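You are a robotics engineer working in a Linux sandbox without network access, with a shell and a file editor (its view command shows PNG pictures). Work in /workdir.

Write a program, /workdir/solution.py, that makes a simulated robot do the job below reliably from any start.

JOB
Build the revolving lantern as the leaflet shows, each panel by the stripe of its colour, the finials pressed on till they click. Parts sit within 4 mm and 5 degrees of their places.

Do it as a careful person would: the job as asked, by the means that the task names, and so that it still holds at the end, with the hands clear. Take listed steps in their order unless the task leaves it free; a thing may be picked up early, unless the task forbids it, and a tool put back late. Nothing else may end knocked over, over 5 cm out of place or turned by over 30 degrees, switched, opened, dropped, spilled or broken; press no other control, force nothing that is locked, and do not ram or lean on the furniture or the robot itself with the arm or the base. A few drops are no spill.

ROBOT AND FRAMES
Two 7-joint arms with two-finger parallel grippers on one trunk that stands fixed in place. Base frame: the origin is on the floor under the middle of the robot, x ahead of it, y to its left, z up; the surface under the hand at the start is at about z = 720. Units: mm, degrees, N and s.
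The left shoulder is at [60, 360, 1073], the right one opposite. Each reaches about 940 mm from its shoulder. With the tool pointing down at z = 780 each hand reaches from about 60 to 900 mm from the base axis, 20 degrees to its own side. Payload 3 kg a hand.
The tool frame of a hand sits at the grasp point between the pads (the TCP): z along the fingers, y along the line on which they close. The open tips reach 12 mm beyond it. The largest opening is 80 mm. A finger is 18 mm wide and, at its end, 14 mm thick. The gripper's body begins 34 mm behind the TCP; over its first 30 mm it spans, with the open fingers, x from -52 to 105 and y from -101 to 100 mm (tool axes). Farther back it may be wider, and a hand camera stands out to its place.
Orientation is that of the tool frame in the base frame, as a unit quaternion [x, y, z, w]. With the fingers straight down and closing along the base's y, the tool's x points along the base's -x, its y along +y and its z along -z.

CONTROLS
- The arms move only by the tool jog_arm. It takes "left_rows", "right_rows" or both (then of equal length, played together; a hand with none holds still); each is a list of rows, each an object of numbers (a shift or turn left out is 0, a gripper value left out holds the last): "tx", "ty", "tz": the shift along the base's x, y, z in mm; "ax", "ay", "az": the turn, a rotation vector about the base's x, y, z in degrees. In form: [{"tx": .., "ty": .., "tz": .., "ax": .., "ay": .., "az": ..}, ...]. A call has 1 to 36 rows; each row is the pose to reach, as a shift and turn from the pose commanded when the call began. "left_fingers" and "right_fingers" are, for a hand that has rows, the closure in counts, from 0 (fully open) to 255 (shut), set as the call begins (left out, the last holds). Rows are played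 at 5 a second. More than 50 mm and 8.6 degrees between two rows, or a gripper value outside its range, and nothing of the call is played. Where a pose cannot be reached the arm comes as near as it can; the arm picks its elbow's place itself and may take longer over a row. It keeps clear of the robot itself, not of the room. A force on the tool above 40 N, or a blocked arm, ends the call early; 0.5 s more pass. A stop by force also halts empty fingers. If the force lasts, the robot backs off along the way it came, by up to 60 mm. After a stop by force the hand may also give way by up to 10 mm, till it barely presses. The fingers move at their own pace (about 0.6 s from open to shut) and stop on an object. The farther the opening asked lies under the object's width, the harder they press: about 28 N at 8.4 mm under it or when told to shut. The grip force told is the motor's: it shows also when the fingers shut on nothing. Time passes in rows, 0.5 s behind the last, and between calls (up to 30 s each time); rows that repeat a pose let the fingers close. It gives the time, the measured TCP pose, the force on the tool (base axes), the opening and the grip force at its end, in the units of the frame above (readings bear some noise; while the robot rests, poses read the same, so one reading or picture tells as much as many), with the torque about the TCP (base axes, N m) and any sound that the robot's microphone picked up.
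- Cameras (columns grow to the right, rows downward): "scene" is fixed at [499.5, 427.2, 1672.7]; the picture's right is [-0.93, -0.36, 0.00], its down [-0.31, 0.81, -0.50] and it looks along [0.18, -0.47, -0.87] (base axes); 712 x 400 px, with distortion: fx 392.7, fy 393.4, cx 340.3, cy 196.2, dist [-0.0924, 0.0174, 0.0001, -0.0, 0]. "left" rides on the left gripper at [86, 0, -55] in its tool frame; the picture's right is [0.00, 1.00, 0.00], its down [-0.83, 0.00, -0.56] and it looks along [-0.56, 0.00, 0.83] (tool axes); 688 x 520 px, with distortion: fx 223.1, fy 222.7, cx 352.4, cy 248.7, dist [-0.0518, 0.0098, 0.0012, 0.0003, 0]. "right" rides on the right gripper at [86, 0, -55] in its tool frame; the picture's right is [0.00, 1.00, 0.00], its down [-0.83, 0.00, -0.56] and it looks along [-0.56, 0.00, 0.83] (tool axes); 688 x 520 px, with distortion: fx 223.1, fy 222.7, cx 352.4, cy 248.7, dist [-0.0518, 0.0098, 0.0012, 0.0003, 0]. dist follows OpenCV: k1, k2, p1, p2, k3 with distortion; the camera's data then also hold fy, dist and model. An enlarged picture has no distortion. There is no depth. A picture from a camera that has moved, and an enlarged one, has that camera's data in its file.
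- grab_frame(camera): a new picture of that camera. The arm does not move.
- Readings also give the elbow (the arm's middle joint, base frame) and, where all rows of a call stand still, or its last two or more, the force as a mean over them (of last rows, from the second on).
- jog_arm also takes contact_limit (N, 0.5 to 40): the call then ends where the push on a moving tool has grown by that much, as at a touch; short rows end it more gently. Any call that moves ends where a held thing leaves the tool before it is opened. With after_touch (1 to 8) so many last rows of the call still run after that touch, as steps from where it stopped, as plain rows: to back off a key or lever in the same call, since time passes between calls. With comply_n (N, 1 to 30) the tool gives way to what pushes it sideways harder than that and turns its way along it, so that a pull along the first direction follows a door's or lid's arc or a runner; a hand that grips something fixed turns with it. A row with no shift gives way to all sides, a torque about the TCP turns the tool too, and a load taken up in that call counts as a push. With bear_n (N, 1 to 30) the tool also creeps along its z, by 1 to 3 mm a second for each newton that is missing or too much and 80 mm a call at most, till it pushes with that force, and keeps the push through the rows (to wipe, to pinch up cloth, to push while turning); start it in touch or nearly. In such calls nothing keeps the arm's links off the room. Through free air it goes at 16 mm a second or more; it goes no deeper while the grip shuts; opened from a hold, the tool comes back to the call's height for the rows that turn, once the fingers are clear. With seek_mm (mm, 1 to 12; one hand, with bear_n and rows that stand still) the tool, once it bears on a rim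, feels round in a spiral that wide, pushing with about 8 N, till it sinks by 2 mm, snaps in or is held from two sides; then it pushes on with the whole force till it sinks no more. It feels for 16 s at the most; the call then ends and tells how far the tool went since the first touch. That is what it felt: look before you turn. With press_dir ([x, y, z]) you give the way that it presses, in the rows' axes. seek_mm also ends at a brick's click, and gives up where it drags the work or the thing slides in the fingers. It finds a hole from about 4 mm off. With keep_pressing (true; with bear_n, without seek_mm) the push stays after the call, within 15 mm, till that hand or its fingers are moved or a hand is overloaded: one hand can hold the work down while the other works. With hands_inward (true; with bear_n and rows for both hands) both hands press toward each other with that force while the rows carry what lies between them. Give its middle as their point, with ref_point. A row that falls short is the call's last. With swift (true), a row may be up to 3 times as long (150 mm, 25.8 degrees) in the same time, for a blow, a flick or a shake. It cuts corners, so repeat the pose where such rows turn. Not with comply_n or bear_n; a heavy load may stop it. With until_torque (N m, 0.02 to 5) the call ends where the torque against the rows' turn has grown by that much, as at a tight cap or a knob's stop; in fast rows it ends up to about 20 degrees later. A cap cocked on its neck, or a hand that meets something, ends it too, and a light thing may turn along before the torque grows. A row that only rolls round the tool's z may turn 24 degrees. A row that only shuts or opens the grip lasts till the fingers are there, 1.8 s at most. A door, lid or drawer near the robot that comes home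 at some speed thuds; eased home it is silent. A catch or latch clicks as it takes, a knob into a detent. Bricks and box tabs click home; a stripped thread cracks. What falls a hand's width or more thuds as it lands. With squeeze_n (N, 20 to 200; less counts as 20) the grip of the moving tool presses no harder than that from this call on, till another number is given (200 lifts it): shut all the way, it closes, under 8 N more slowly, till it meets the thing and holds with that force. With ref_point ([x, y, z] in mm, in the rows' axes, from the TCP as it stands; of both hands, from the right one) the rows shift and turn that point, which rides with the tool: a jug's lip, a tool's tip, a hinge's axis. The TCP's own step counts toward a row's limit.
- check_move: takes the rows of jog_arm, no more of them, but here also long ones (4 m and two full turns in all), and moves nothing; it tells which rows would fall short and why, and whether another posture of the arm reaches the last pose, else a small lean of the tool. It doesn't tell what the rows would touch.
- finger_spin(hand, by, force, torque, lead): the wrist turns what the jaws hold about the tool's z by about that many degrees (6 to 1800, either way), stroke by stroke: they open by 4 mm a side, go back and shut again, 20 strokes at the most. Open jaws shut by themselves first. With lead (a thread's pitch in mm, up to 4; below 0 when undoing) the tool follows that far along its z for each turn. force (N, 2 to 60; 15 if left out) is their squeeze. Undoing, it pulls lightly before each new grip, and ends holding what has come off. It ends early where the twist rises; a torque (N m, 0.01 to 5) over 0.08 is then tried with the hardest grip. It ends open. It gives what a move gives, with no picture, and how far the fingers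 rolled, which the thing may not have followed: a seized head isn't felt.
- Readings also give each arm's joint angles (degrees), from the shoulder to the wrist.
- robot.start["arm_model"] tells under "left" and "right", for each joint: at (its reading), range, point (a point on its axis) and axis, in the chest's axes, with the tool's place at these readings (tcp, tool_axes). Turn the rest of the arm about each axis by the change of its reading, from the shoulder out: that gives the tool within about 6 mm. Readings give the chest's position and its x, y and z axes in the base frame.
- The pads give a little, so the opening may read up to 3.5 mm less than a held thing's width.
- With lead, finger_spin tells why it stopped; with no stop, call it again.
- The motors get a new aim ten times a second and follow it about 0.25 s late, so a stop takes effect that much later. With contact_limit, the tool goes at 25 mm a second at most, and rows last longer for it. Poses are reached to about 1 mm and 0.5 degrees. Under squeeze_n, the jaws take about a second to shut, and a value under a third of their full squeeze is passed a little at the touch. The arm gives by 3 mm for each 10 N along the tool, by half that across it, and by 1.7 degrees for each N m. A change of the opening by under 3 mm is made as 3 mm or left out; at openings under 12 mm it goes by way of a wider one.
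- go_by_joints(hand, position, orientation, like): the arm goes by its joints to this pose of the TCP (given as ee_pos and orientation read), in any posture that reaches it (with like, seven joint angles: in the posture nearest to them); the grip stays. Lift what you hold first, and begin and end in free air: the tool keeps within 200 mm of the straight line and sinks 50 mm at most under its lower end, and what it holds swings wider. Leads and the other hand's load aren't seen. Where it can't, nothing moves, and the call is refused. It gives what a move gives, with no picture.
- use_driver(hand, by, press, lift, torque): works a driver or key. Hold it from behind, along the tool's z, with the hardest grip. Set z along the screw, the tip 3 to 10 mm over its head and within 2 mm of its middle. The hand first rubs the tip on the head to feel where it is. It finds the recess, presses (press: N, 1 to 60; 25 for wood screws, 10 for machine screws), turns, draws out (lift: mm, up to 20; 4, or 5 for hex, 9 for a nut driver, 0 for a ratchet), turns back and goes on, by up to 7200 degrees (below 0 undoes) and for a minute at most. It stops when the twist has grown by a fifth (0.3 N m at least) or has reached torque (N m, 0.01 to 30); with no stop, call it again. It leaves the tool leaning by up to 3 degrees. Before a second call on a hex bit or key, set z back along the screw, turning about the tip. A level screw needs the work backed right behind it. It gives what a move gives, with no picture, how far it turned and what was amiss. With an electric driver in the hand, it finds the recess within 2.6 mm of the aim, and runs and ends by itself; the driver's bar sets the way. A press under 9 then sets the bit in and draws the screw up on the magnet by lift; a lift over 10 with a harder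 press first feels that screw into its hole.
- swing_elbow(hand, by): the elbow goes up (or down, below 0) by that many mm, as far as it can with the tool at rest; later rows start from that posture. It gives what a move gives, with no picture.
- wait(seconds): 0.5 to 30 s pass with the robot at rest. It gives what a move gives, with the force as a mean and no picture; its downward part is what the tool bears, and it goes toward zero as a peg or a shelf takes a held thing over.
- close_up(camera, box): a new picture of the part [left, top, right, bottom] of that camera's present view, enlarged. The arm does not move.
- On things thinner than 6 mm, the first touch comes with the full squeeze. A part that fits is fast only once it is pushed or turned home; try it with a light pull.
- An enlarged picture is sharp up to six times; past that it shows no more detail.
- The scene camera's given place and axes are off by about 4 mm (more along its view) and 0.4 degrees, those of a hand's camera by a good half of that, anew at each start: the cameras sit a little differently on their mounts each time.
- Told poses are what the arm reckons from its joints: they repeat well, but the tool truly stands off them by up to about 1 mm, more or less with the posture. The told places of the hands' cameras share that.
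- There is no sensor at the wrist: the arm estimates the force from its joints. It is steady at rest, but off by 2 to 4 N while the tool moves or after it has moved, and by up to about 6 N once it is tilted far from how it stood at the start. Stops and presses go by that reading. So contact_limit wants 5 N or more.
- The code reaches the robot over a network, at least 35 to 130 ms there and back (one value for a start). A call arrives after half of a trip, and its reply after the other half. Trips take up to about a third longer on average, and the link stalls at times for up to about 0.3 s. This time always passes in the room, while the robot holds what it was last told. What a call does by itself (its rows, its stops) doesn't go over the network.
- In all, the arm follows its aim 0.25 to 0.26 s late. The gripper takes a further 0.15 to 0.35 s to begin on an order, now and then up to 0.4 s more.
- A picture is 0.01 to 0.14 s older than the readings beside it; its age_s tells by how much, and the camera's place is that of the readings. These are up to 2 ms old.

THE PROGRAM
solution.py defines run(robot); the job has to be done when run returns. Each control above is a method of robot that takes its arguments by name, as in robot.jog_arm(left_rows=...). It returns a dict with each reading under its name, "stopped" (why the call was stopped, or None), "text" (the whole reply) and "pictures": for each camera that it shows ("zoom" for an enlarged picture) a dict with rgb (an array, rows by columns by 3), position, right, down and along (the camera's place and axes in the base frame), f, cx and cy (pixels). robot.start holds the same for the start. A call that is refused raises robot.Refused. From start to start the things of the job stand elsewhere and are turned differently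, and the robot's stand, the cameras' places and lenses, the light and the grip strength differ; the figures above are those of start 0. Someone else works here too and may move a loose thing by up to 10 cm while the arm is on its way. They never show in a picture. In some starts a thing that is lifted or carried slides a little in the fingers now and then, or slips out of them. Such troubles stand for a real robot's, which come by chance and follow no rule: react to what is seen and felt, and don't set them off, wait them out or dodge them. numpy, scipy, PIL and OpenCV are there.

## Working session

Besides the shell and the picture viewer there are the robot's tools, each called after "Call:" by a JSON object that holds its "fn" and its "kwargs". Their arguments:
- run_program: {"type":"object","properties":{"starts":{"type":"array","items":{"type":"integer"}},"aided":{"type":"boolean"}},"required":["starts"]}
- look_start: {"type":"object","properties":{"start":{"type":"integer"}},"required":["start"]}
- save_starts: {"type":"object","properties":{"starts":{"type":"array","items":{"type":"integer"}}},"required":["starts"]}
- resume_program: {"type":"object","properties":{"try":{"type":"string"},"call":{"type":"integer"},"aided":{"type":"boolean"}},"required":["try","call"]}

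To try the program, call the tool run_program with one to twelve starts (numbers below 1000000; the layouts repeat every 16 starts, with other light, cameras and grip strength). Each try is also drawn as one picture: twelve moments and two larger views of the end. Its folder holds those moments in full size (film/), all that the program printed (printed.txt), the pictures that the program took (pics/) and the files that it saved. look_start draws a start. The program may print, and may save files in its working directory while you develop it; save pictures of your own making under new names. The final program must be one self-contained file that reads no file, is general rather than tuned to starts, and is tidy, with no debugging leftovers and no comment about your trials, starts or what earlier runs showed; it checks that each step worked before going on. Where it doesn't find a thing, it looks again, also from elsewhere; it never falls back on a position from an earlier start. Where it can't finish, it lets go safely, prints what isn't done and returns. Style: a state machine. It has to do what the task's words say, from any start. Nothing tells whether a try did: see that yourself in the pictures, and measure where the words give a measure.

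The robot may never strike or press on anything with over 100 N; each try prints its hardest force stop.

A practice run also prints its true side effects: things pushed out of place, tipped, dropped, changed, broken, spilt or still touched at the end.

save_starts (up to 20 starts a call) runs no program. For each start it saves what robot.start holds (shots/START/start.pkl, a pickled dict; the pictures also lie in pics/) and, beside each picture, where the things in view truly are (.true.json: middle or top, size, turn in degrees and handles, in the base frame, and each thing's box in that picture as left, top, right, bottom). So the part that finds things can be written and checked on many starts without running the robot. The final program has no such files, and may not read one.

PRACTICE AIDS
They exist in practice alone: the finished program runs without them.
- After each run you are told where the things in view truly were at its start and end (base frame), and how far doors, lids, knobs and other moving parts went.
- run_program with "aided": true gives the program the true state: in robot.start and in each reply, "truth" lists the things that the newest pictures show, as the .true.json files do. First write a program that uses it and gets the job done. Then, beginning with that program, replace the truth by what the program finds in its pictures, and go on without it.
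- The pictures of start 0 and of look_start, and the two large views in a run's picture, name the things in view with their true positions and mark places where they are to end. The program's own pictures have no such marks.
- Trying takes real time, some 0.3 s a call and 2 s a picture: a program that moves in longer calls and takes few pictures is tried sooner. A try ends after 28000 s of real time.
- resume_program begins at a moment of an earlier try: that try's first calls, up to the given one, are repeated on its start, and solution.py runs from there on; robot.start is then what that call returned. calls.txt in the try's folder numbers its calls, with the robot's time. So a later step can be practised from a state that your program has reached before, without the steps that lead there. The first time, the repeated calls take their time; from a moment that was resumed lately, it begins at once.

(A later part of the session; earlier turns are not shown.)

```bash
cd /workdir; cat src/i_job.py
```

```text
# ----------------------------------------------------------------------------------------------
# The job as a state machine. Each state is a method that gives the next state.
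# ----------------------------------------------------------------------------------------------
MOST_TROUBLES = 8          # in a row, with nothing achieved between them
MOST_FETCHES = 90
ENTRY_TRIES = 5
WELL_PLAY = 15.0           # from a finger in the middle of a well to its wall
PUSHER = pose((-91.8, 0, 25), tool_rotation(0, 30))     # the tool with its tips at the base's side


class Job(Builder):
    def __init__(self, robot):
        super().__init__(robot)
        self.task = None               # the plan that is being carried out
        self.seat = None               # where it leads; None if the thing is only put aside
        self.lookers = []
        self.origin = None             # where the base stood at first
        self.site = None               # where the lantern is built
        self.left_alone = set()        # things that were to be put aside, but can't be
        self.trouble = None
        self.mishap = None             # where something has gone wrong, till that has been looked over
        self.troubles = self.tries = self.fetches = 0

    def run(self):
        state = self.survey
        state = getattr(self, 'first', state)  #dev
        while state:
            self.note("state", name=state.__name__)  #dev
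            try:
                state = state()
            except Trouble as trouble:
                print(f"Trouble: {trouble}.")
                self.trouble, self.troubles = trouble, self.troubles + trouble.weight
                state = self.recover if self.troubles <= MOST_TROUBLES else self.finish

    def survey(self):
        self.take_stock()
        self.origin = self.base.pose
        self.site = self.best_site()
        return self.choose

    def best_site(self):
        """Where the base has to stand for the panels to be in reach: as near its place as may be."""
        sites = []
        for drag in DRAGS:
            site = shifted(self.origin, (-drag, 0, 0))
            frame = [Thing(seat.kind, site @ seat.local) for seat in self.seats if seat.step in (4, 5)]
            self.things += frame
            plans = [self.cheapest([(panel, seat) for panel in self.every(seat.kind)], site)[0]
                     for seat in self.seats if seat.kind in PANELS]
            del self.things[-len(frame):]
            worst = max(plan.cost if plan else np.inf for plan in plans)
            self.note("site", drag=drag, worst=worst)  #dev
            sites.append((worst + 0.05 * drag + 2.0 * (drag > 0) + 3.0 * (drag > 45), -drag, site))
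            if worst < 7:
                break
        return min(sites, key=lambda entry: entry[:2])[2]

    def cheapest(self, pairs, base):
        """The cheapest plan for any pair of a thing and a seat, and that seat."""
        best, chosen = None, None
        for thing, seat in pairs:
            plan = self.plan(thing, self.seat_places(seat, base), best.cost - 0.5 if best else np.inf)
            if plan:
                best, chosen = plan, seat
        return best, chosen

    def footprint(self):
        """The room that the lantern takes, from where the base stands to where it is to stand."""
        block = box((-80, 80), (-80, 80), (0, 185))
        return [block.moved(frame) for frame in (self.base.pose, self.site, self.origin)]

    def plan_aside(self, thing, upright):
        """Plans to put a thing where there is room around it, and tells whether that can be done."""
        spots = self.free_spots(thing, self.footprint(), upright)
        self.task = spots and self.plan(thing, spots)
        return bool(self.task)

    def asides(self, thing, keep_off=()):
        """The places with room for a thing, standing if it can stand by itself, or else lying."""
        can_lie = thing.kind in (POST, SPINDLE, FINIAL) or (thing.kind not in STANDS and tilt_of(thing.pose) > 10)
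        return filter(None, (self.free_spots(thing, self.footprint() + list(keep_off), upright)
                             for upright in [True] * (thing.kind not in STANDS) + [False] * can_lie))

    def plan_shift(self, thing, keep_off=()):
        """Plans to put a thing aside in any way that suits its kind."""
        self.task = next(filter(None, (self.plan(thing, spots) for spots in self.asides(thing, keep_off))), None)
        return bool(self.task)

    def plan_leaning(self, panel, frees):
        """Plans to lean a panel on another, in a place for which frees holds."""
        uprights = [other for kind in PANELS for other in self.loose(kind)
                    if other is not panel and not other.support]
        uprights.sort(key=lambda other: (round(other.pose[0, 3] / 30), distance(other.pose, panel.pose)))
        for support in uprights:
            for frame in list(self.leaning_places(panel, support)):
                self.task = self.plan(panel, Places(frame @ panel.kind.symmetries))
                before, panel.pose = panel.pose, frame
                freed = self.task and frees(support)
                panel.pose = before
                if freed:
                    self.task.support = support
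                    return True
        return False

    def neighbours(self, part, place):
        """The loose things that may bar a hand's way with a part, the nearest first."""
        palms = np.array([part.middle(), apply(place, part.kind.middle)]) + 45 * UP
        supports, rated = [thing.support for thing in self.things], []
        for thing in (thing for kind in KIT for thing in self.loose(kind)):
            gap = min(solid.gap(palms).min() for solid in thing.solids())
            in_reach = least_gap(part.skin(), thing.solids()) < 30 or (thing.kind.top[2] > 30 and gap < 140)
            if in_reach and thing not in supports + [part] and thing.kind is not CROWN:
                rated.append((gap + 60 * is_racked(thing), thing))
        return [thing for _, thing in sorted(rated, key=lambda pair: pair[0])[:4]]

    def plan_clearing(self, part, places):
        """Plans to take away a neighbour that bars the way by which a part could go to the places."""
        near = self.neighbours(part, places.frames[0])
        around = [cylinder(60, (-40, 150)).moved(pose(part.middle()))]
        if not near or not self.plan(part, places, without=near):
            return False
        for group in (group for count in (1, 2, 3) for group in itertools.combinations(near, count)):
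            for thing in group if self.plan(part, places, without=group) else ():
                rest = [other for other in group if other is not thing]
                if self.plan_shift(thing, around) or (thing.kind in PANELS and self.plan_leaning(
                        thing, lambda support: support not in rest and self.plan(part, places, without=rest))):
                    return True
        return False

    def plan_nudge(self, thing):
        """Plans to push a thing to where there is more room."""
        ways = self.nudges(thing, self.footprint())[:16] if thing.kind not in PANELS else []
        self.task = next(filter(None, (self.nudge_plan(thing, way) for way in ways)), None)
        return bool(self.task)

    def plan_tidying(self, to_drag):
        """Plans to stand a finial up, or to take a thing from where it would be hard to get later."""
        finials = sorted(self.loose(FINIAL), key=lambda thing: tilt_of(thing.pose))
        others = self.loose(TEA_LIGHT) + self.loose(CAROUSEL) if to_drag else []
        in_the_way = [thing for thing in finials + others if thing not in self.left_alone
                      and least_gap(thing.skin(), self.footprint()) < (39 if thing in finials else 8)]
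        for thing in finials + others:
            lies = thing in finials and tilt_of(thing.pose) > 20 and thing not in self.left_alone
            if (lies or thing in in_the_way) and self.plan_aside(thing, True):
                return True
            if lies and thing not in in_the_way:
                self.left_alone.add(thing)
        if any(thing in finials and self.plan_aside(thing, False) for thing in in_the_way):
            return True
        for thing in in_the_way:
            if self.troubles < MOST_TROUBLES / 2 and (
                    any(self.plan_clearing(thing, spots) for spots in self.asides(thing)) or self.plan_nudge(thing)):
                self.troubles += 1
                return True
            self.left_alone.add(thing)
        return False

    def choose(self):
        """Decides what is to be moved next, and how."""
        empty = [seat for seat in self.seats if not seat.thing]
        self.task, self.seat, self.tries = None, None, 0
        if any(thing.in_doubt for thing in self.things):
            return self.look_again
        if self.mishap is not None:
            return self.look_around
        if not empty or self.fetches > MOST_FETCHES:
            return self.push_back
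        to_drag = len(empty) == len(self.seats) and distance(self.base.pose, self.site) > 8
        if self.plan_tidying(to_drag):
            return self.approach
        if to_drag:
            self.task = self.plan(self.base, Places(self.site @ self.base.kind.symmetries[:1]))
            if self.task:
                return self.approach
        supports = [thing.support for thing in self.things]
        for seat in [seat for seat in empty if seat.step == empty[0].step]:
            parts = [thing for thing in self.loose(seat.kind) if thing not in supports]
            self.task, self.seat = self.cheapest([(thing, seat) for thing in parts], self.base.pose)
            if self.task:
                return self.approach
        return self.unblock

    def unblock(self):
        """Makes room when no hand can bring the next part to its place as things stand."""
        seat = next(seat for seat in self.seats if not seat.thing)
        parts, places = self.loose(seat.kind), self.seat_places(seat, self.base.pose)
        strays = [part for part in parts if not part.is_aside and not is_racked(part)]
        self.troubles += 1
        if self.troubles <= MOST_TROUBLES and (
                any(self.plan_shift(part) for part in strays)
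                or any(self.plan_clearing(part, places) for part in parts)
                or any(self.plan_clearing(part, spots) for part in strays for spots in self.asides(part))
                or any(self.plan_shift(part) for part in parts if part not in strays)
                or any(self.plan_nudge(part) for part in parts if not is_racked(part))):
            self.failures.append(self.task.place.tool)
            return self.approach
        self.task, parts[-1].in_doubt = None, True
        raise Stuck(f"no {seat.kind.name} can be brought to its place")

    def look_again(self):
        """Finds the things whose places are in doubt."""
        if self.base.in_doubt:
            self.find_lantern()
            if len(self.lantern()) == 1 and distance(self.base.pose, self.site) > DRAGS[-1]:
                self.origin = self.base.pose
                self.site = self.best_site()
        for thing in [thing for thing in self.things if thing.in_doubt]:
            before = thing.middle()
            self.seek(thing)
            if np.linalg.norm(thing.middle() - before) > 8:
                thing.is_aside = False
                self.left_alone.discard(thing)
        return self.choose

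    def look_around(self):
        """Looks whether the loose things around a mishap are still where they were."""
        centre, self.mishap = np.r_[self.mishap[:2], BOARD_TOP], None
        hand = min(self.hands, key=lambda hand: np.linalg.norm(hand.arm.shoulder - centre))
        near = [thing for kind in KIT for thing in self.loose(kind)
                if np.linalg.norm(thing.middle() - centre) < 260]
        middles = np.array([centre] + [thing.middle() for thing in near])
        halves = [middles[(middles[:, 1] - middles[:, 1].mean()) * side >= 0] for side in (1, -1)]
        views = self.tour([(hand, [middles] + halves, azimuth, 65, 340) for azimuth in (170, 10)])
        for thing in near:
            believed, best = thing.pose, self.best_views(thing, views, 2)
            quality = self.measure(thing, best, (2, 2, 0.7, 1, 1, 3), (5.0,)) if best else 1.0
            self.note("around", thing, q=quality, n=len(best))  #dev
            thing.pose, thing.in_doubt = believed, quality < GOOD_FIT
        return self.choose

    def approach(self):
        """Brings the hand over the thing and makes sure that the thing is still there."""
        hand, thing, pick = self.task.hand, self.task.thing, self.task.pick
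        self.note("task", thing, plan=self.task)  #dev
        self.fetches += 1
        self.travel(hand, pick.above, pick.posture, pick.opening)
        thing.in_doubt = not self.confirm(thing, hand)
        tool = thing.kind.twin(thing.pose, pick.frame) @ self.task.grip.tool
        if thing.in_doubt or distance(tool, pick.tool) > 3.5 or angle_between(tool, pick.tool) > 4:
            thing.views = []
            return self.choose
        pick.tool = tool
        return self.nudge if self.task.is_nudge else self.drag if thing is self.base else self.grasp

    def grasp(self):
        task = self.task
        self.grip(task.hand, task.thing, task.grip, task.pick.tool)
        if not self.rise(task.hand, task.pick.rise):
            self.let_go(task.hand, task.pick.opening)
            raise Trouble(f"a {task.thing.kind.name} doesn't come free")
        return self.carry

    def nudge(self):
        """Pushes a thing out of a narrow place, with the fingers shut."""
        hand, thing, tool = self.task.hand, self.task.thing, self.task.pick.tool
        self.glide(hand, [shifted(tool, 14 * UP), tool], step=8.0, opening=0.0, contact_limit=TOUCH)
        if distance(hand.pose, tool) > GIVE:
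            raise Trouble(f"the fingers met something on the way to a {thing.kind.name}")
        way = (self.task.place.tool - tool)[:3, 3] * (1, 1, 0)
        reply = self.glide(hand, [shifted(hand.aim, way)], step=4.0, contact_limit=TOUCH + 2)
        self.note("push", off=hand.pose[:3, 3] - tool[:3, 3], way=way, reply=reply)  #dev
        thing.pose = shifted(thing.pose, (hand.pose - tool)[:3, 3] * (0.8, 0.8, 0))
        thing.in_doubt, self.mishap = True, thing.middle()
        self.left_alone.discard(thing)
        self.glide(hand, [shifted(hand.aim, 2 * UP - 5 * unit(way))], rest=0)
        self.rise(hand, PICK_RISE, UP)
        return self.choose

    def drag(self):
        """Draws the base to the site, with a finger in each of its wells."""
        hand, tool = self.task.hand, self.task.pick.tool
        self.glide(hand, [shifted(tool, 12 * UP)], step=8.0, rest=0, contact_limit=TOUCH)
        self.glide(hand, [shifted(tool, -2 * UP)], step=2.0, contact_limit=TOUCH)
        if hand.pose[2, 3] > tool[2, 3] + GIVE:
            raise Trouble("the fingers don't go into the wells")
        way = (self.site - self.base.pose)[:3, 3] * (1, 1, 0)
        self.base.in_doubt = True
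        reply = self.glide(hand, [shifted(hand.pose, way + WELL_PLAY * unit(way) - UP)], step=3.0, contact_limit=25)
        self.note("push", off=hand.pose[:3, 3] - tool[:3, 3], way=way, reply=reply)  #dev
        self.base.pose = shifted(self.base.pose, way)
        for thing in (thing for kind in KIT for thing in self.loose(kind)):
            thing.in_doubt |= least_gap(thing.skin(), self.base.solids()) < 3
        self.glide(hand, [shifted(hand.aim, 1.5 * UP - 4 * unit(way))], rest=0)
        self.rise(hand, PICK_RISE)
        return self.choose

    def carry(self):
        hand, place = self.task.hand, self.task.place
        self.travel(hand, place.above, place.posture)
        if not self.seat:
            return self.set_down
        entry = self.seat.entry(self.base.pose)
        points = apply(entry, self.seat.kind.skin[::1 + len(self.seat.kind.skin) // 24] * (1, 1, 0.3) + 3 * UP)
        self.lookers = self.post_watcher(hand, points, place.tool)
        return self.line_up

    def set_down(self):
        """Puts a thing aside and sees how it has come to stand."""
        hand, thing, place = self.task.hand, self.task.thing, self.task.place
        self.glide(hand, [shifted(place.tool, 10 * UP)], step=10.0, rest=0, contact_limit=TOUCH)
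        self.glide(hand, [place.tool], step=2.5, contact_limit=TOUCH)
        self.let_go(hand, place.opening)
        thing.support, thing.is_aside = self.task.support, True
        self.left_alone.discard(thing)
        if thing.support:
            thing.pose, thing.in_doubt, thing.support.in_doubt = place.frame, True, True
            return self.choose
        if tilt_of(thing.pose) < 30 and thing.kind not in STANDS:
            thing.pose = flat_pose(*thing.pose[:2, 3], BOARD_TOP, yaw_of(thing.pose))
        view = self.picture(hand, thing.skin(), 30)
        quality = self.measure(thing, [view], (4, 4, 0.3, 0.3, 0.3, 15), (8.0, 4.0))
        self.note("aside", thing, views=[view], q=quality, off=thing.pose[:3, 3] - place.frame[:3, 3])  #dev
        thing.views, thing.in_doubt = [view], quality < GOOD_FIT
        return self.choose

    def sight(self):
        """Measures the held part; if it has slid far, the way to its seat has to be planned anew."""
        hand, before = self.task.hand, self.task.hand.hold
        if self.gauge(hand.load, self.seat, self.lookers, hand) < GOOD_FIT - 0.15:
            hand.hold = before
            raise Trouble(f"the {self.seat.kind.name} isn't in the hand as it should be")
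        if angle_between(self.seat.kind.twin(before, hand.hold), hand.hold) > 7:
            raise Trouble(f"the {self.seat.kind.name} has turned in the fingers")

    def line_up(self):
        """Steers the part, by what the cameras see, to just over its seat."""
        hand, thing = self.task.hand, self.task.thing
        for height in (6.5, 3.5):
            self.sight()
            entry = self.seat.entry(self.base.pose)
            over = thing.pose[2, 3] - entry[2, 3]
            if over > height + 8 or angle_between(thing.kind.twin(entry, thing.pose), thing.pose) > 2:
                self.steer(hand, shifted(entry, max(over - 1.5, height + 4) * UP), step=5.0)
            self.steer(hand, shifted(entry, height * UP), step=5.0, contact_limit=TOUCH)
        for height in (2.3, 1.1):
            self.slide(hand, entry[:3, 3] + height * UP)
        self.note("lined", off=thing.pose[:3, 3] - entry[:3, 3], turn=turn_vector(thing.kind.twin(entry, thing.pose)[:3, :3] @ thing.pose[:3, :3].T))  #dev
        return self.enter

    def enter(self):
        """Lowers the part a little way into its seat, and backs out if it doesn't go in."""
        hand, thing = self.task.hand, self.task.thing
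        entry, sink = self.seat.entry(self.base.pose), min(5.0, self.seat.depth - 1.5)
        self.heard = ""
        reply = self.slide(hand, entry[:3, 3] - sink * UP, step=1.3, contact_limit=TOUCH)
        self.sight()
        depth = self.depth_in(thing, self.seat)
        self.note("enter", depth=depth, reply=reply)  #dev
        if depth > sink - 2.6:
            return self.press if thing.kind is FINIAL else self.lower
        self.rise(hand, 11.0, UP)
        self.tries += 1
        if self.tries >= ENTRY_TRIES:
            raise Trouble(f"a {thing.kind.name} doesn't go into its seat")
        return self.line_up

    def lower(self):
        """Lowers the part to the bottom of its seat; where it sticks, it is eased and set right."""
        hand, thing = self.task.hand, self.task.thing
        way_in = self.task.place.rise - self.seat.hover - 0.2
        for force in (TOUCH, TOUCH + 3, TOUCH + 6):
            bottom = self.seat.entry(self.base.pose)[:3, 3] - way_in * UP
            if thing.pose[2, 3] > bottom[2] + 10:
                self.slide(hand, bottom + 6 * UP, step=4.0, rest=0, contact_limit=force + 2)
            if thing.pose[2, 3] < bottom[2] + 12:
                self.slide(hand, bottom, step=1.5, contact_limit=force)
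            self.note("lower", left=thing.pose[:3, 3] - bottom)  #dev
            if thing.pose[2, 3] < bottom[2] + max(GIVE, self.seat.depth / 12):
                return self.release
            self.rise(hand, 2.0, UP)
            self.sight()
            entry = self.seat.entry(self.base.pose)
            self.steer(hand, shifted(entry, (thing.pose[2, 3] - entry[2, 3]) * UP), contact_limit=force)
        raise Trouble(f"a {thing.kind.name} sticks in its seat")

    def press(self):
        """Presses a finial home. If it doesn't click, the finger tips bear on it from above."""
        hand, thing = self.task.hand, self.task.thing
        rest = self.seat.depth - self.depth_in(thing, self.seat)
        clicked = self.push_down(hand, rest + PRESS_TRAVEL - 1) or self.push_down(hand, PRESS_TRAVEL + 4)
        self.note("press", clicked=clicked, depth=self.depth_in(thing, self.seat))  #dev
        self.let_go(hand, self.task.place.opening)
        thing.pose = shifted(self.seat.entry(self.base.pose), -self.seat.depth * UP)
        if not clicked:
            tips = pose(apply(thing.pose, FINIAL.top), hand.aim[:3, :3]) @ pose(-FINGER_TIP * UP)
            self.glide(hand, [shifted(tips, 25 * UP), shifted(tips, 8 * UP)], opening=4.0, contact_limit=TOUCH)
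            clicked = self.push_down(hand, 8 + PRESS_TRAVEL + 3)
            self.rise(hand, PICK_RISE, UP)
        if not clicked:
            print("A finial was pressed hard, but no click was heard.")
            return self.inspect
        self.seat.thing, self.troubles = thing, 0
        return self.choose

    def release(self):
        self.let_go(self.task.hand, self.task.place.opening)
        return self.inspect

    def inspect(self):
        """Makes sure that the part sits in its place, by a second look if the first leaves doubt."""
        thing, seat, hand = self.task.thing, self.seat, self.task.hand
        released = thing.pose
        for last_look in (False, True):
            thing.pose = released
            quality = self.gauge(thing, seat, self.lookers)
            off, turned = self.misfit(seat, thing)
            self.note("inspect", thing, off=off, turned=turned, at=(inverse(self.base.pose) @ thing.pose)[:3, 3])  #dev
            if quality > GOOD_FIT - 0.1 and off < PLACE_SHIFT and turned < PLACE_TURN:
                seat.thing, self.troubles = thing, 0
                return self.choose
            if not last_look:
                self.face(hand, thing.skin()[::8], heading(hand.pose[:3, 0]) + 45, 40, 220,
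                          period=90, alone=False)
        thing.sunk, thing.in_doubt = self.depth_in(thing, seat) + seat.hover, quality < GOOD_FIT - 0.1
        self.task = None
        raise Trouble(f"a {thing.kind.name} doesn't sit in its place")

    def get_clear(self):
        """Lifts the working hand out of where it was working."""
        hand, task = self.task.hand, self.task
        if hand.load and not hand.holds():
            self.set_fingers(hand, task.place.opening)
            hand.load = None
        near = [stance.above[2, 3] for stance in (task.pick, task.place)
                if np.linalg.norm((stance.above - hand.pose)[:2, 3]) < 25]
        self.rise(hand, max([10.0] + [height - hand.pose[2, 3] for height in near]), UP)

    def recover(self):
        """Gets clear after a trouble, and goes on with what is in the hand or looks again."""
        if self.site is None:
            return self.survey
        if not self.task:
            return self.choose
        hand, self.tries = self.task.hand, 0
        self.failures.append((self.task.place if hand.load else self.task.pick).tool)
        self.get_clear()
        if not isinstance(self.trouble, NoWay):
            self.mishap = hand.pose[:3, 3]
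        if isinstance(self.trouble, LanternMoved):
            self.find_lantern()
        if not hand.load:
            self.task.thing.in_doubt = not isinstance(self.trouble, NoWay)
            return self.choose
        places = (self.seat_places(self.seat, self.base.pose) if self.seat
                  else Places(self.task.place.frame @ hand.load.kind.symmetries))
        plan = self.replan(self.task, places)
        if not plan or self.troubles % 3 == 0:
            back = self.replan(self.task, self.way_back())
            plan, self.seat = (back, None) if back else (plan, self.seat)
        if not plan:
            raise Trouble(f"there is no place for the {hand.load.kind.name} in the hand")
        self.task = plan
        return self.carry

    def way_back(self):
        """The place that the thing in the hand was taken from."""
        return Places(self.task.pick.tool @ self.task.hand.hold, rises=self.task.pick.rise)

    def push_back(self):
        """Pushes the lantern, by the near side of its base, to where the base stood at first."""
        self.task, forward = None, self.origin[:3, 0]
        hand = self.left if self.base.pose[1, 3] > 0 else self.right
        tool = pose(self.base.pose[:3, 3], self.origin[:3, :3]) @ PUSHER
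        for short in (4.0, 0.0, 0.0):
            way = (self.origin - self.base.pose)[:3, 3] * (1, 1, 0)
            self.note("push", way=way, yaw=yaw_of(self.base.pose) - yaw_of(self.origin))  #dev
            ahead = way @ forward
            if ahead < 1.5:
                break
            self.travel(hand, shifted(tool, -25 * forward), opening=FULL_OPENING)
            self.glide(hand, [shifted(tool, -2 * forward)], step=6.0, rest=0, contact_limit=25)
            aside = np.clip(way - ahead * forward, -0.4 * ahead, 0.4 * ahead)
            self.glide(hand, [shifted(tool, (ahead - min(short, ahead / 2)) * forward + aside)],
                       step=3.0, contact_limit=25)
            for thing in self.lantern():
                thing.pose = shifted(thing.pose, (hand.aim - tool)[:3, 3] * (1, 1, 0))
            tool = hand.aim
            self.glide(hand, [shifted(tool, -25 * forward)])
            self.find_lantern()
        return self.finish

    def finish(self):
        """Puts back what is still held, takes the hands away and tells what isn't done."""
        for hand in sorted(self.hands, key=lambda hand: hand.load is None):
            try:
                if hand.load:
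                    self.get_clear()
                plan = hand.load and self.replan(self.task, self.way_back())
                if plan:
                    self.travel(hand, plan.place.above, plan.place.posture)
                if hand.load:
                    self.glide(hand, [shifted(hand.aim, -300 * UP)], step=4.0, contact_limit=TOUCH)
                    self.let_go(hand, self.task.place.opening)
                self.withdraw(hand)
            except Trouble as trouble:
                print(f"Trouble: {trouble}.")
        missing = [seat.kind.name for seat in self.seats if not seat.thing]
        print("Not in place: " + ", ".join(missing) + "." if missing else "The lantern is built.")


def run(robot):
    Job(robot).run()
```

```bash
cd /workdir; ls runs/022_start51/ runs/022_start51/film; cat runs/022_start51/printed.txt; cut -c1-220 runs/022_start51/log.txt | tail -70
```

```text
runs/022_start51/:
calls.txt
film
film.png
log.txt
ov
pics
printed.txt
replies.pkl
solution.py

runs/022_start51/film:
00_0s.png
01_22s.png
02_68s.png
03_90s.png
04_123s.png
05_158s.png
06_214s.png
07_252s.png
08_333s.png
09_415s.png
10_511s.png
11_583s.png
Trouble: no tea light can be brought to its place.
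Trouble: no tea light can be brought to its place.
Trouble: the fingers met something on the way to a tea light.
Not in place: tea light, spindle, carousel, post, post, post, post, red panel, yellow panel, yellow panel, red panel, crown, finial, finial, finial, finial.
#29 task finial [-114.1  104.     8.2] tilt 85 right c11.2 to [-182.5 -160.3    2.1] tilt 8 z [ 2.2  2.7 -9.4] [ 5.9 -5.9 -5.4] t=33 real=190 cpu=37
#32 confirm quality 0.67 moved [-0.8 -1.6  1.1]
#34 grip width 16.50 off [0.4 0.1 0.6]
   #38 jog_arm stopped=stopped in row 6 (right hand): the force on the tool changed by as muc heard=None
#41 aside finial [-182.1 -161.7   13.6] tilt 0 q 0.64 off [ 0.2 -1.2 -1. ]
#41 task finial [-129.5  -40.3    8.4] tilt 85 left c12.9 to [-182.4  129.7    2.1] tilt 8 z [ 0.4 -3.5 -9.4] [ 5.9  5.9 -5.4] t=90 real=271 cpu=50
#44 confirm quality 0.64 moved [0.  0.6 1.3]
#46 grip width 16.50 off [ 0.3 -0.3  0.2]
#53 aside finial [-182.   128.4   13.5] tilt 0 q 0.62 off [ 0.2 -1.4 -1.1]
#53 task finial [-120.5   48.6    8.4] tilt 87 left c15.4 to [-182.5    9.7    2.9] tilt 14 z [ 0.3 -3.  -9.5] [ 5.9  5.9 -5.6] t=130 real=353 cpu=64
#55 confirm quality 0.71 moved [0.1 1.  1.4]
#57 grip width 16.50 off [ 0.  -0.  -0.2]
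#64 aside finial [-181.7    7.6   13.3] tilt 0 q 0.63 off [ 0.6 -2.2 -2.1]
#64 task finial [-110.9  -80.3    8.4] tilt 88 right c10.8 to [-170.1 -230.3    9. ] tilt 87 z [  0.2  -0.4 -10. ] [ -0.5   0.  -10. ] t=165 real=414 cpu=74
#67 confirm quality 0.81 moved [-0.7 -0.6  1.5]
#69 grip width 24.60 off [-0.5  0.2 -0.4]
#76 aside finial [-181.6 -230.9    9.5] tilt 87 q 0.84 off [ 0.9 -0.8  0. ]
#76 task finial [-181.6 -230.9    9.5] tilt 87 right c10.7 to [-182.6 -230.3    2. ] tilt 8 z [ 7.3 -0.2 -6.8] [ 5.3  0.  -8.5] t=201 real=477 cpu=82
#79 confirm quality 0.85 moved [ 0.3 -2.1  0.7]
#81 grip width 16.20 off [ 0.6 -0.2 -0.6]
#85 elbow by 39.56 left 5.35
#90 aside finial [-183.7 -230.2   12.7] tilt 0 q 0.85 off [-1.4  0.2 -1.8]
#90 task base [ 0.  -0.1 14. ] tilt 0 right c1.6 to [-44.   0.   0.] tilt 0 z [ 3.4  0.1 -9.4] [ 3.4  0.1 -9.4] t=242 real=526 cpu=83
#92 elbow by 41.10 left 4.75
#93 confirm quality 0.72 moved [-0.3 -0.4  0.1]
#96 push off [-54.9   0.2   1.7] way [-43.7   0.4  -0. ] F [8.5 1.  4.9]
#102 unblock
#102 task yellow panel [  21.9 -363.3   59.6] tilt 2 right c5.6 to [ -12.8 -412.9    1.5] tilt 12 z [ -0.3   0.  -10. ] [ 2.1  0.  -9.8] t=264 real=713 cpu=142
#104 confirm quality 0.46 moved [ 0.6  1.4 -0.6]
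#106 grip width 2.40 off [ 0.2  0.3 -0.1]
#122 find red panel [ -49.  -363.1   56.8] tilt 5 quality 0.73
#122 found red panel [ -49.  -363.1   56.8] tilt 5 q 0.73
#131 find yellow panel [ -31.2 -414.4   56.4] tilt 19 quality 0.66
#131 found yellow panel [ -31.2 -414.4   56.4] tilt 19 q 0.66
#131 unblock
#131 task red panel [  22.3 -225.7   59.5] tilt 2 right c5.5 to [ -12.6 -175.2    1.5] tilt 12 z [ -0.3   0.  -10. ] [ 2.1  0.  -9.8] t=338 real=935 cpu=264
#133 confirm quality 0.53 moved [-0.1 -0.5 -0.1]
#135 grip width 2.40 off [-0.1 -0.4 -0.4]
#151 elbow by 20.89 left 6.99
#153 find red panel [ -30.7 -177.1   54.4] tilt 19 quality 0.69
#153 found red panel [ -30.7 -177.1   54.4] tilt 19 q 0.69
#162 find yellow panel [ -48.  -225.8   57. ] tilt 5 quality 0.72
#162 found yellow panel [ -48.  -225.8   57. ] tilt 5 q 0.72
#162 task tea light [  76.4 -181.    16. ] tilt 0 right c9.0 to [-40.7  30.   22.1] tilt 0 z [ 4.2  0.1 -9.1] [ 2.7 -3.2 -9.1] t=420 real=1059 cpu=296
#164 confirm quality 0.69 moved [0.3 0.4 0.5]
#166 grip width 33.20 off [-0.2  0.2 -0.3]
#172 gauge q 0.62 fq 0.77 own [ 1.4 -0.2 -0.8 -1.   0.5 -0.6] whole [ 0.7 -1.1  0.8 -0.3]
#175 gauge q 0.56 fq 0.78 own [ 0.  -0.1 -0.2 -0.  -0.1 -0.1] whole [ 0.1 -0.1  0.1  0.1]
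#178 lined off [-0.2  0.   1.1] turn [0.2 0.1 0. ]
#181 gauge q 0.54 fq 0.78 own [-0.6 -0.   0.2 -0.  -0.7  0. ] whole [-0.   0.2  0.1 -0. ]
#181 enter depth 5.00 F [1.  0.  0.6]
#182 lower left [ 0.3 -0.2  0.3]
#186 gauge q 0.81 fq 0.79 own [ 0.5 -0.4 -0.3 -0.4 -1.1  0.4] whole [-0.3  0.2  0.   0. ]
#186 inspect off 1.16 turned 0.85 at [ 1.2 30.3 22.3]
#186 unblock
#186 PRINT Trouble: no tea light can be brought to its place.
#186 recover
#196 find tea light [ 105.8 -402.8   15.8] tilt 0 quality 0.80
#196 found tea light [ 105.8 -402.8   15.8] tilt 0 q 0.80
#196 unblock
#196 PRINT Trouble: no tea light can be brought to its place.
#196 recover
#205 find tea light [ 106.1 -402.8   16.2] tilt 0 quality 0.79
#205 found tea light [ 106.1 -402.8   16.2] tilt 0 q 0.79
#205 task tea light [ 106.1 -402.8   16.2] tilt 0 right c16.0 to [-40.7 -32.9  23.2] tilt 0 z [ 3.9 -1.7 -9.1] [-1.4  4.  -9.1] t=557 real=1544 cpu=612
#207 confirm quality 0.68 moved [-0.5 -0.3  0.4]
#208 PRINT Trouble: the fingers met something on the way to a tea light.
#208 finish
#210 PRINT Not in place: tea light, spindle, carousel, post, post, post, post, red panel, yellow panel, yellow panel, red panel, crown, finial, finial, finial, finial.
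end t=582 real=1566 cpu=613
```

```bash
cd /workdir; cat src/e_motion.py
```

```text
# ----------------------------------------------------------------------------------------------
# The robot among the things: clearance, routes, moves and pictures.
# ----------------------------------------------------------------------------------------------
FULL_OPENING = 80.0
ROUTE_CLEARANCE = 16.0
ROW_SHIFT, ROW_TURN, MOST_ROWS = 45.0, 7.8, 36
SAFE_HEIGHTS = (0, 860, 900, 940, 980, 1020, 1060, 1100, 1160)
ARM_MARGIN = 35.0          # by which the robot keeps its arms farther apart than their shapes need
CROWDED = "other arm"      # in a reply that tells why a row falls short


class Trouble(Exception):
    """A step didn't work as meant."""
    weight = 1


class NoWay(Trouble):
    """A hand can't get to where it is wanted."""


class Slipped(Trouble):
    """A thing has left the fingers."""


class Lost(Trouble):
    """A thing isn't to be found."""
    weight = 3


class Stuck(Trouble):
    """No hand can bring a part to its place."""
    weight = 3


class LanternMoved(Trouble):
    """The base isn't where it was believed to be."""


class Hand:
    """An arm with its gripper and its camera."""

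    def __init__(self, start, name):
        self.name, self.arm = name, Kinematics(start, name)
        self.load = None               # the thing that it holds
        self.hold = None               # that thing's pose in the tool frame
        self.grip_width = 0.0          # the opening when it took that thing
        self.aim = None                # the pose commanded, which rows count from
        self.read(start)
        self.lens = start["pictures"][name]
        self.mount = inverse(self.pose) @ camera_pose(self.lens)
        self.mount_error, self.board_colour = np.eye(4), BOARD_COLOUR
        self.home = pose((420, self.arm.side * 470, 1120), TOOL_DOWN)

    def read(self, reply):
        rotation = Rotation.from_quat(reply[self.name + "_orientation"]).as_matrix()
        self.settle(pose(reply[self.name + "_ee_pos"], rotation))
        self.joints = np.array(reply[self.name + "_joint angles"], float)
        self.opening = float(reply[self.name + "_gripper_width"])
        if self.aim is None or reply["stopped"]:
            self.aim = self.pose

    def aimed_at(self, target):
        """Notes a command; the arm always rests within its dead band of the pose commanded."""
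        off = max(distance(self.pose, target) / 0.9, angle_between(self.pose, target) / 0.6)
        self.aim = target if off <= 1 else between(self.pose, target, 0 if off > 3 else 1 / off)

    def settle(self, tool):
        self.pose = tool
        if self.load:
            self.load.pose = tool @ self.hold

    def holds(self):
        """Whether the fingers are still as far apart as when they took their load."""
        return self.opening > self.grip_width - min(4.0, 0.6 * self.grip_width)

    def gripper(self, tool):
        return [solid.moved(tool) for solid in PALM[:3] + finger_solids(self.opening)]

    def solids(self, tool=None, joints=None, margin=0.0):
        """The hand and the arm with a margin, as they stand or at another pose."""
        tool, joints = (self.pose, self.joints) if tool is None else (tool, joints)
        middles, radii = self.arm.balls(joints)
        return self.gripper(tool) + [solid.moved(tool) for solid in PALM[3:] + [CAMERA_BODY]] + [
            Solid(pose(middle), (radius, radius, 0.8 * radius), True)
            for middle, radius in zip(middles[0], radii + margin)]


def paced(poses, steps):
    """Poses one row apart along a path, no farther than the step that each stretch allows."""
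    times = [0.0]
    for a, b, step in zip(poses, poses[1:], steps):
        shift, spin = distance(a, b), angle_between(a, b)
        times.append(times[-1] + max((shift + 1.5 * spin) / step, shift / ROW_SHIFT,
                                     spin / ROW_TURN, 1e-6))
    places = np.interp(np.linspace(0, times[-1], math.ceil(times[-1]) + 1)[1:],
                       times, np.arange(len(poses)))
    stretches = np.minimum(places.astype(int), len(poses) - 2)
    return [between(poses[i], poses[i + 1], place - i) for i, place in zip(stretches, places)]


def row_to(target, start):
    spin = turn_vector(target[:3, :3] @ start[:3, :3].T)
    values = np.r_[target[:3, 3] - start[:3, 3], spin].round(3).tolist()
    return dict(zip(("tx", "ty", "tz", "ax", "ay", "az"), values))


def counts(opening):
    return int(round(255 * (1 - np.clip(opening / FULL_OPENING, 0, 1))))


class Cell:
    """The robot and the things that it knows of."""

    def __init__(self, robot):
        self.robot = robot
        self.left, self.right = self.hands = [Hand(robot.start, name) for name in ("left", "right")]
        self.things = []
        self.unexplored = []           # solids around what hasn't been looked at yet
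        self.heard = ""

    def call(self, control, **arguments):
        try:
            reply = getattr(self.robot, control)(**arguments)
        except self.robot.Refused as refusal:
            raise Trouble(f"{control} was refused: {refusal}") from refusal
        self.heard += str(reply.get("heard") or "")
        for hand in self.hands:
            if hand.name + "_ee_pos" in reply:
                hand.read(reply)
        return reply

    def other(self, hand):
        return self.right if hand is self.left else self.left

    def solids(self, *without):
        return [TABLE] + [solid for thing in self.things if thing not in without
                          for solid in thing.solids()]

    def play(self, hand, poses, opening=None, **options):
        """Leads the tool through poses, one to a row, and gives the last call's reply."""
        if opening is not None:
            options[hand.name + "_fingers"] = counts(opening)
        while True:
            near = itertools.takewhile(lambda target: angle_between(target, hand.aim) < 170, poses[:MOST_ROWS])
            rows = [row_to(target, hand.aim) for target in near]
            reply = self.call("jog_arm", **{hand.name + "_rows": rows}, **options)
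            reached, poses = poses[len(rows) - 1], poses[len(rows):]
            if not reply["stopped"]:
                hand.aimed_at(reached)
            if hand.load and opening is None and not hand.holds():
                raise Slipped(f"a {hand.load.kind.name} has slipped out of the fingers")
            if CROWDED in reply["text"] and distance(hand.pose, reached) > 2:
                raise NoWay("the arms are in each other's way")
            if reply["stopped"] or not poses or distance(hand.pose, reached) > 4:
                return reply

    def glide(self, hand, waypoints, step=15.0, rest=1, **options):
        """Moves straight from waypoint to waypoint."""
        poses = [row for a, b in zip([hand.aim] + waypoints, waypoints)
                 for row in paced([a, b], [step])]
        return self.play(hand, poses + poses[-1:] * rest, **options)

    def clearances(self, hand, joints, opening, solids):
        """The room around the hand, its load and its arm, at each posture of a path."""
        skin = [PALM_SKIN[::2], finger_skin(opening)[::2], finger_skin(hand.opening)[1::2]]
        skin = np.vstack(skin + ([apply(hand.hold, hand.load.kind.skin)] if hand.load else []))
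        middles, radii = hand.arm.balls(joints)
        for tool, balls in zip(hand.arm.forward(joints)[0], middles):
            yield min(least_gap(apply(tool, skin), solids), least_gap(balls, solids, radii))

    def exits(self, hand, tool, joints, height, aside, opening, solids):
        """Clear ways from a pose, first aside and then up to a height, as postures and their room."""
        rise, first = max(0.0, height - tool[2, 3]), shifted(tool, aside)
        for back in (0.0, 0.5) if rise else (0.0,):
            top = hand.arm.within_reach(shifted(first, rise * (UP - back * tool[:3, 2] * (1, 1, 0))))
            path = hand.arm.follow(joints, [first] * any(aside) + ([top] if rise else []))
            if path is not None:
                room = list(self.clearances(hand, path, opening, solids))
                if min(room) > min(room[0], 8.0) - 2:
                    yield path, room

    def route(self, hand, target, posture, opening, solids):
        """The rows of a clear way to the target in that posture, or None."""
        lowest, afar = min(hand.pose[2, 3], target[2, 3]), distance(hand.pose, target) > 70
        heights = [height for height in SAFE_HEIGHTS
                   if height > lowest or (height == 0 and (lowest >= SAFE_HEIGHTS[1] or not afar))]
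        outward, ways_in = np.array((0, hand.arm.side, 0)), {}
        asides = 0 * outward, 130 * outward, -110 * hand.pose[:3, 2], 130 * outward - (130, 0, 0)
        for aside, height in itertools.product(asides, heights):
            if height not in ways_in:
                ways_in[height] = list(self.exits(hand, target, posture, height, asides[0], opening, solids))
            for (up, first), (down, last) in itertools.product(
                    self.exits(hand, hand.pose, hand.joints, height, aside, opening, solids), ways_in[height]):
                count = math.ceil(np.abs(down[-1] - up[-1]) @ (8, 8, 6, 6, 2, 3, 1.5) / 30) + 1
                joints = np.vstack([up, np.linspace(up[-1], down[-1], count + 1)[1:-1], down[::-1]])
                tools = [hand.aim, *hand.arm.forward(joints)[0][1:-1], target]
                done = np.cumsum([0] + [distance(a, b) + angle_between(a, b)
                                        for a, b in zip(tools, tools[1:])])
                needed = np.minimum(first[0] + 0.15 * done, last[0] + 0.15 * (done[-1] - done))
                across, room = slice(len(up), -len(down)), list(first)
                for gap, need in zip(self.clearances(hand, joints[across], opening, solids), needed[across]):
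                    if gap < min(need, ROUTE_CLEARANCE) - 2:
                        break
                    room.append(gap)
                else:
                    room = np.maximum(room + last[::-1], 0.0)
                    return paced(tools, 12 + 1.2 * np.minimum(room[:-1], room[1:]))
        return None

    def travel(self, hand, target, posture=None, opening=None, alone=True):
        """Goes to the target by a clear way, if need be by way of home. Alone: the other goes home."""
        other = self.other(hand)
        if alone:
            self.withdraw(other)
        width = hand.opening if opening is None else opening
        for _ in range(4):
            postures = hand.arm.postures(target, hand.joints) if posture is None else [posture]
            if not postures:
                break
            goal = min(postures, key=lambda joints: np.abs(joints - hand.joints).sum())
            apart = next(self.clearances(hand, hand.joints[None], width, other.solids()))
            solids = self.solids(hand.load) + self.unexplored
            solids += other.solids(margin=np.clip(apart - 10, 0, ARM_MARGIN))
            rows = self.route(hand, target, goal, width, solids)
            if rows:
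                reply = self.play(hand, rows + rows[-1:], opening)
                if reply["stopped"]:
                    raise Trouble(f"the {hand.name} hand was stopped: {reply['stopped']}")
                self.raise_elbow(hand, goal)
                if distance(hand.pose, target) < 3 and angle_between(hand.pose, target) < 2:
                    return
            elif alone and target is not hand.home and distance(hand.pose, hand.home) > 10:
                self.travel(hand, hand.home)
            else:
                break
        raise NoWay(f"the {hand.name} hand finds no way to {target[:3, 3].round()}")

    def raise_elbow(self, hand, posture):
        """Brings the elbow back up if the arm has let it sink below that of the posture meant."""
        meant, found = hand.arm.forward([posture, hand.joints])[1][:, 3, 2]
        if meant - found > 20:
            self.call("swing_elbow", hand=hand.name, by=float(meant - found))
            self.note("elbow", by=float(meant - found), left=float(meant - hand.arm.forward(hand.joints)[1][0, 3, 2]))  #dev

    def withdraw(self, hand):
        """Takes a hand home; if the other one bars the way, that one goes home first."""
        if distance(hand.pose, hand.home) < 10:
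            return
        try:
            self.travel(hand, hand.home, alone=False)
        except NoWay:
            for one in (self.other(hand), hand):
                self.travel(one, one.home, alone=False)

    def has_room(self, hand, target):
        """Whether the robot would let a hand go straight to a pose past the other arm."""
        rows = [row_to(between(hand.aim, target, share), hand.aim) for share in (0.2, 0.6, 1.0)]
        return CROWDED not in self.call("check_move", **{hand.name + "_rows": rows})["text"]

    def picture(self, hand, points, margin=10.0):
        """An enlarged picture from a hand's camera that shows the points and a margin around."""
        lens, local = hand.lens, apply(inverse(hand.pose @ hand.mount), np.atleast_2d(points))
        depth = np.maximum(local[:, 2], 10.0)
        flat = np.clip(local[:, :2] / depth[:, None], -1.8, 1.8)
        square = (flat ** 2).sum(1, keepdims=True)
        flat *= 1 + lens["dist"][0] * square + lens["dist"][1] * square ** 2
        pixels = flat * lens["f"] + (lens["cx"], lens["cy"])
        size = np.array(lens["rgb"].shape[1::-1], float)
        border = (margin * lens["f"] / depth)[:, None]
        low, high = np.clip((pixels - border).min(0), 0, size), np.clip((pixels + border).max(0), 0, size)
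        span = size * max(((high - low) / size).max(), 1 / 6)
        corner = np.clip((low + high - span) / 2, 0, size - span)
        reply = self.call("close_up", camera=hand.name,
                          box=np.r_[corner, corner + span].round().astype(int).tolist())
        blockers = hand.gripper(hand.pose) + self.other(hand).solids()
        return View(reply["pictures"]["zoom"], hand, blockers)

    def viewpoints(self, hand, points, azimuth, elevation, reach, spin=None, period=360.0,
                   keep_off=(), hidden_by=None):
        """Tool poses and postures from which the camera sees the points, the best first.

        It is wanted at that azimuth (within the period), elevation and reach from them."""
        points = np.atleast_2d(points)
        target = points.mean(0)
        outward = heading(target - hand.arm.shoulder)
        turns = np.array([tool_rotation(outward + swing, lean, roll)
                          for swing in (-50, -25, 0, 25, 50) for lean in (0, 20, 40, 60)
                          for roll in ((-90, 0, 90, 180) if spin is None else (spin,))])
        eyes = [target + turn((0, 0, around)) @ turn((0, -up, 0)) @ (far, 0, 0)
                for around in azimuth + np.arange(0, 360, 22.5)
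                for up in (elevation - 15, elevation, elevation + 15)
                for far in (0.8 * reach, reach, 1.25 * reach, 1.6 * reach)]
        tools = np.tile(np.eye(4), (len(eyes), len(turns), 1, 1))
        tools[..., :3, :3] = turns
        tools[..., :3, 3] = np.array(eyes)[:, None] - turns @ hand.mount[:3, 3]
        tools = np.vstack([hand.aim[None], tools.reshape(-1, 4, 4)])
        cameras = tools @ hand.mount
        ways = cameras[:, :3, 3] - target
        local = (points - cameras[:, None, :3, 3]) @ cameras[:, :3, :3]
        aside, under = np.degrees(np.arctan2(local[..., :2].transpose(2, 0, 1), local[..., 2]))
        framing = ((aside / 45) ** 6 + ((under + 15) / 32) ** 6).mean(1)
        far = np.linalg.norm(ways, axis=1)
        around = wrapped(np.degrees(np.arctan2(ways[:, 1], ways[:, 0])) - azimuth, period)
        up = np.degrees(np.arcsin(ways[:, 2] / far))
        cost = ((around * np.cos(np.radians(elevation)) / 22) ** 2 + ((up - elevation) / 18) ** 2
                + (np.log(far / reach) / 0.3) ** 2 + framing
                + angles_from(hand.pose[:3, :3], tools) / 150 + 1.5)
        cost[0] += -1.5 if spin is None else np.inf
        cost[(hand.arm.slack(tools) < 5) | (framing > 12)] = np.inf
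        solids = self.solids(hand.load) + self.unexplored + list(keep_off)
        hidden_by = self.solids(hand.load) if hidden_by is None else hidden_by
        waiting = [(cost[i], False, i) for i in np.argsort(cost)[:500] if np.isfinite(cost[i])]
        while waiting:
            total, rated, i = heapq.heappop(waiting)
            if not rated:
                blocked = hidden(cameras[i][:3, 3], points, hidden_by + hand.gripper(tools[i]), -0.6)
                heapq.heappush(waiting, (total + 12 * blocked.mean(), True, i))
            elif least_gap(apply(tools[i], PALM_SKIN[::3]), solids) >= 20:
                for posture in hand.arm.postures(tools[i], hand.joints) if i else [hand.joints]:
                    if next(self.clearances(hand, posture[None], hand.opening, solids)) > 20:
                        yield tools[i], posture
                        break

    def face(self, hand, points, *wishes, alone=True, suits=lambda: True, **more):
        """Brings a hand's camera to a good view of the points that suits; tells whether it could."""
        for tool, posture in itertools.islice(self.viewpoints(hand, points, *wishes, **more), 8):
            try:
                if distance(tool, hand.aim) > 0:
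                    self.travel(hand, tool, posture, alone=alone)
            except NoWay:
                continue
            if suits():
                return True
        return False
```

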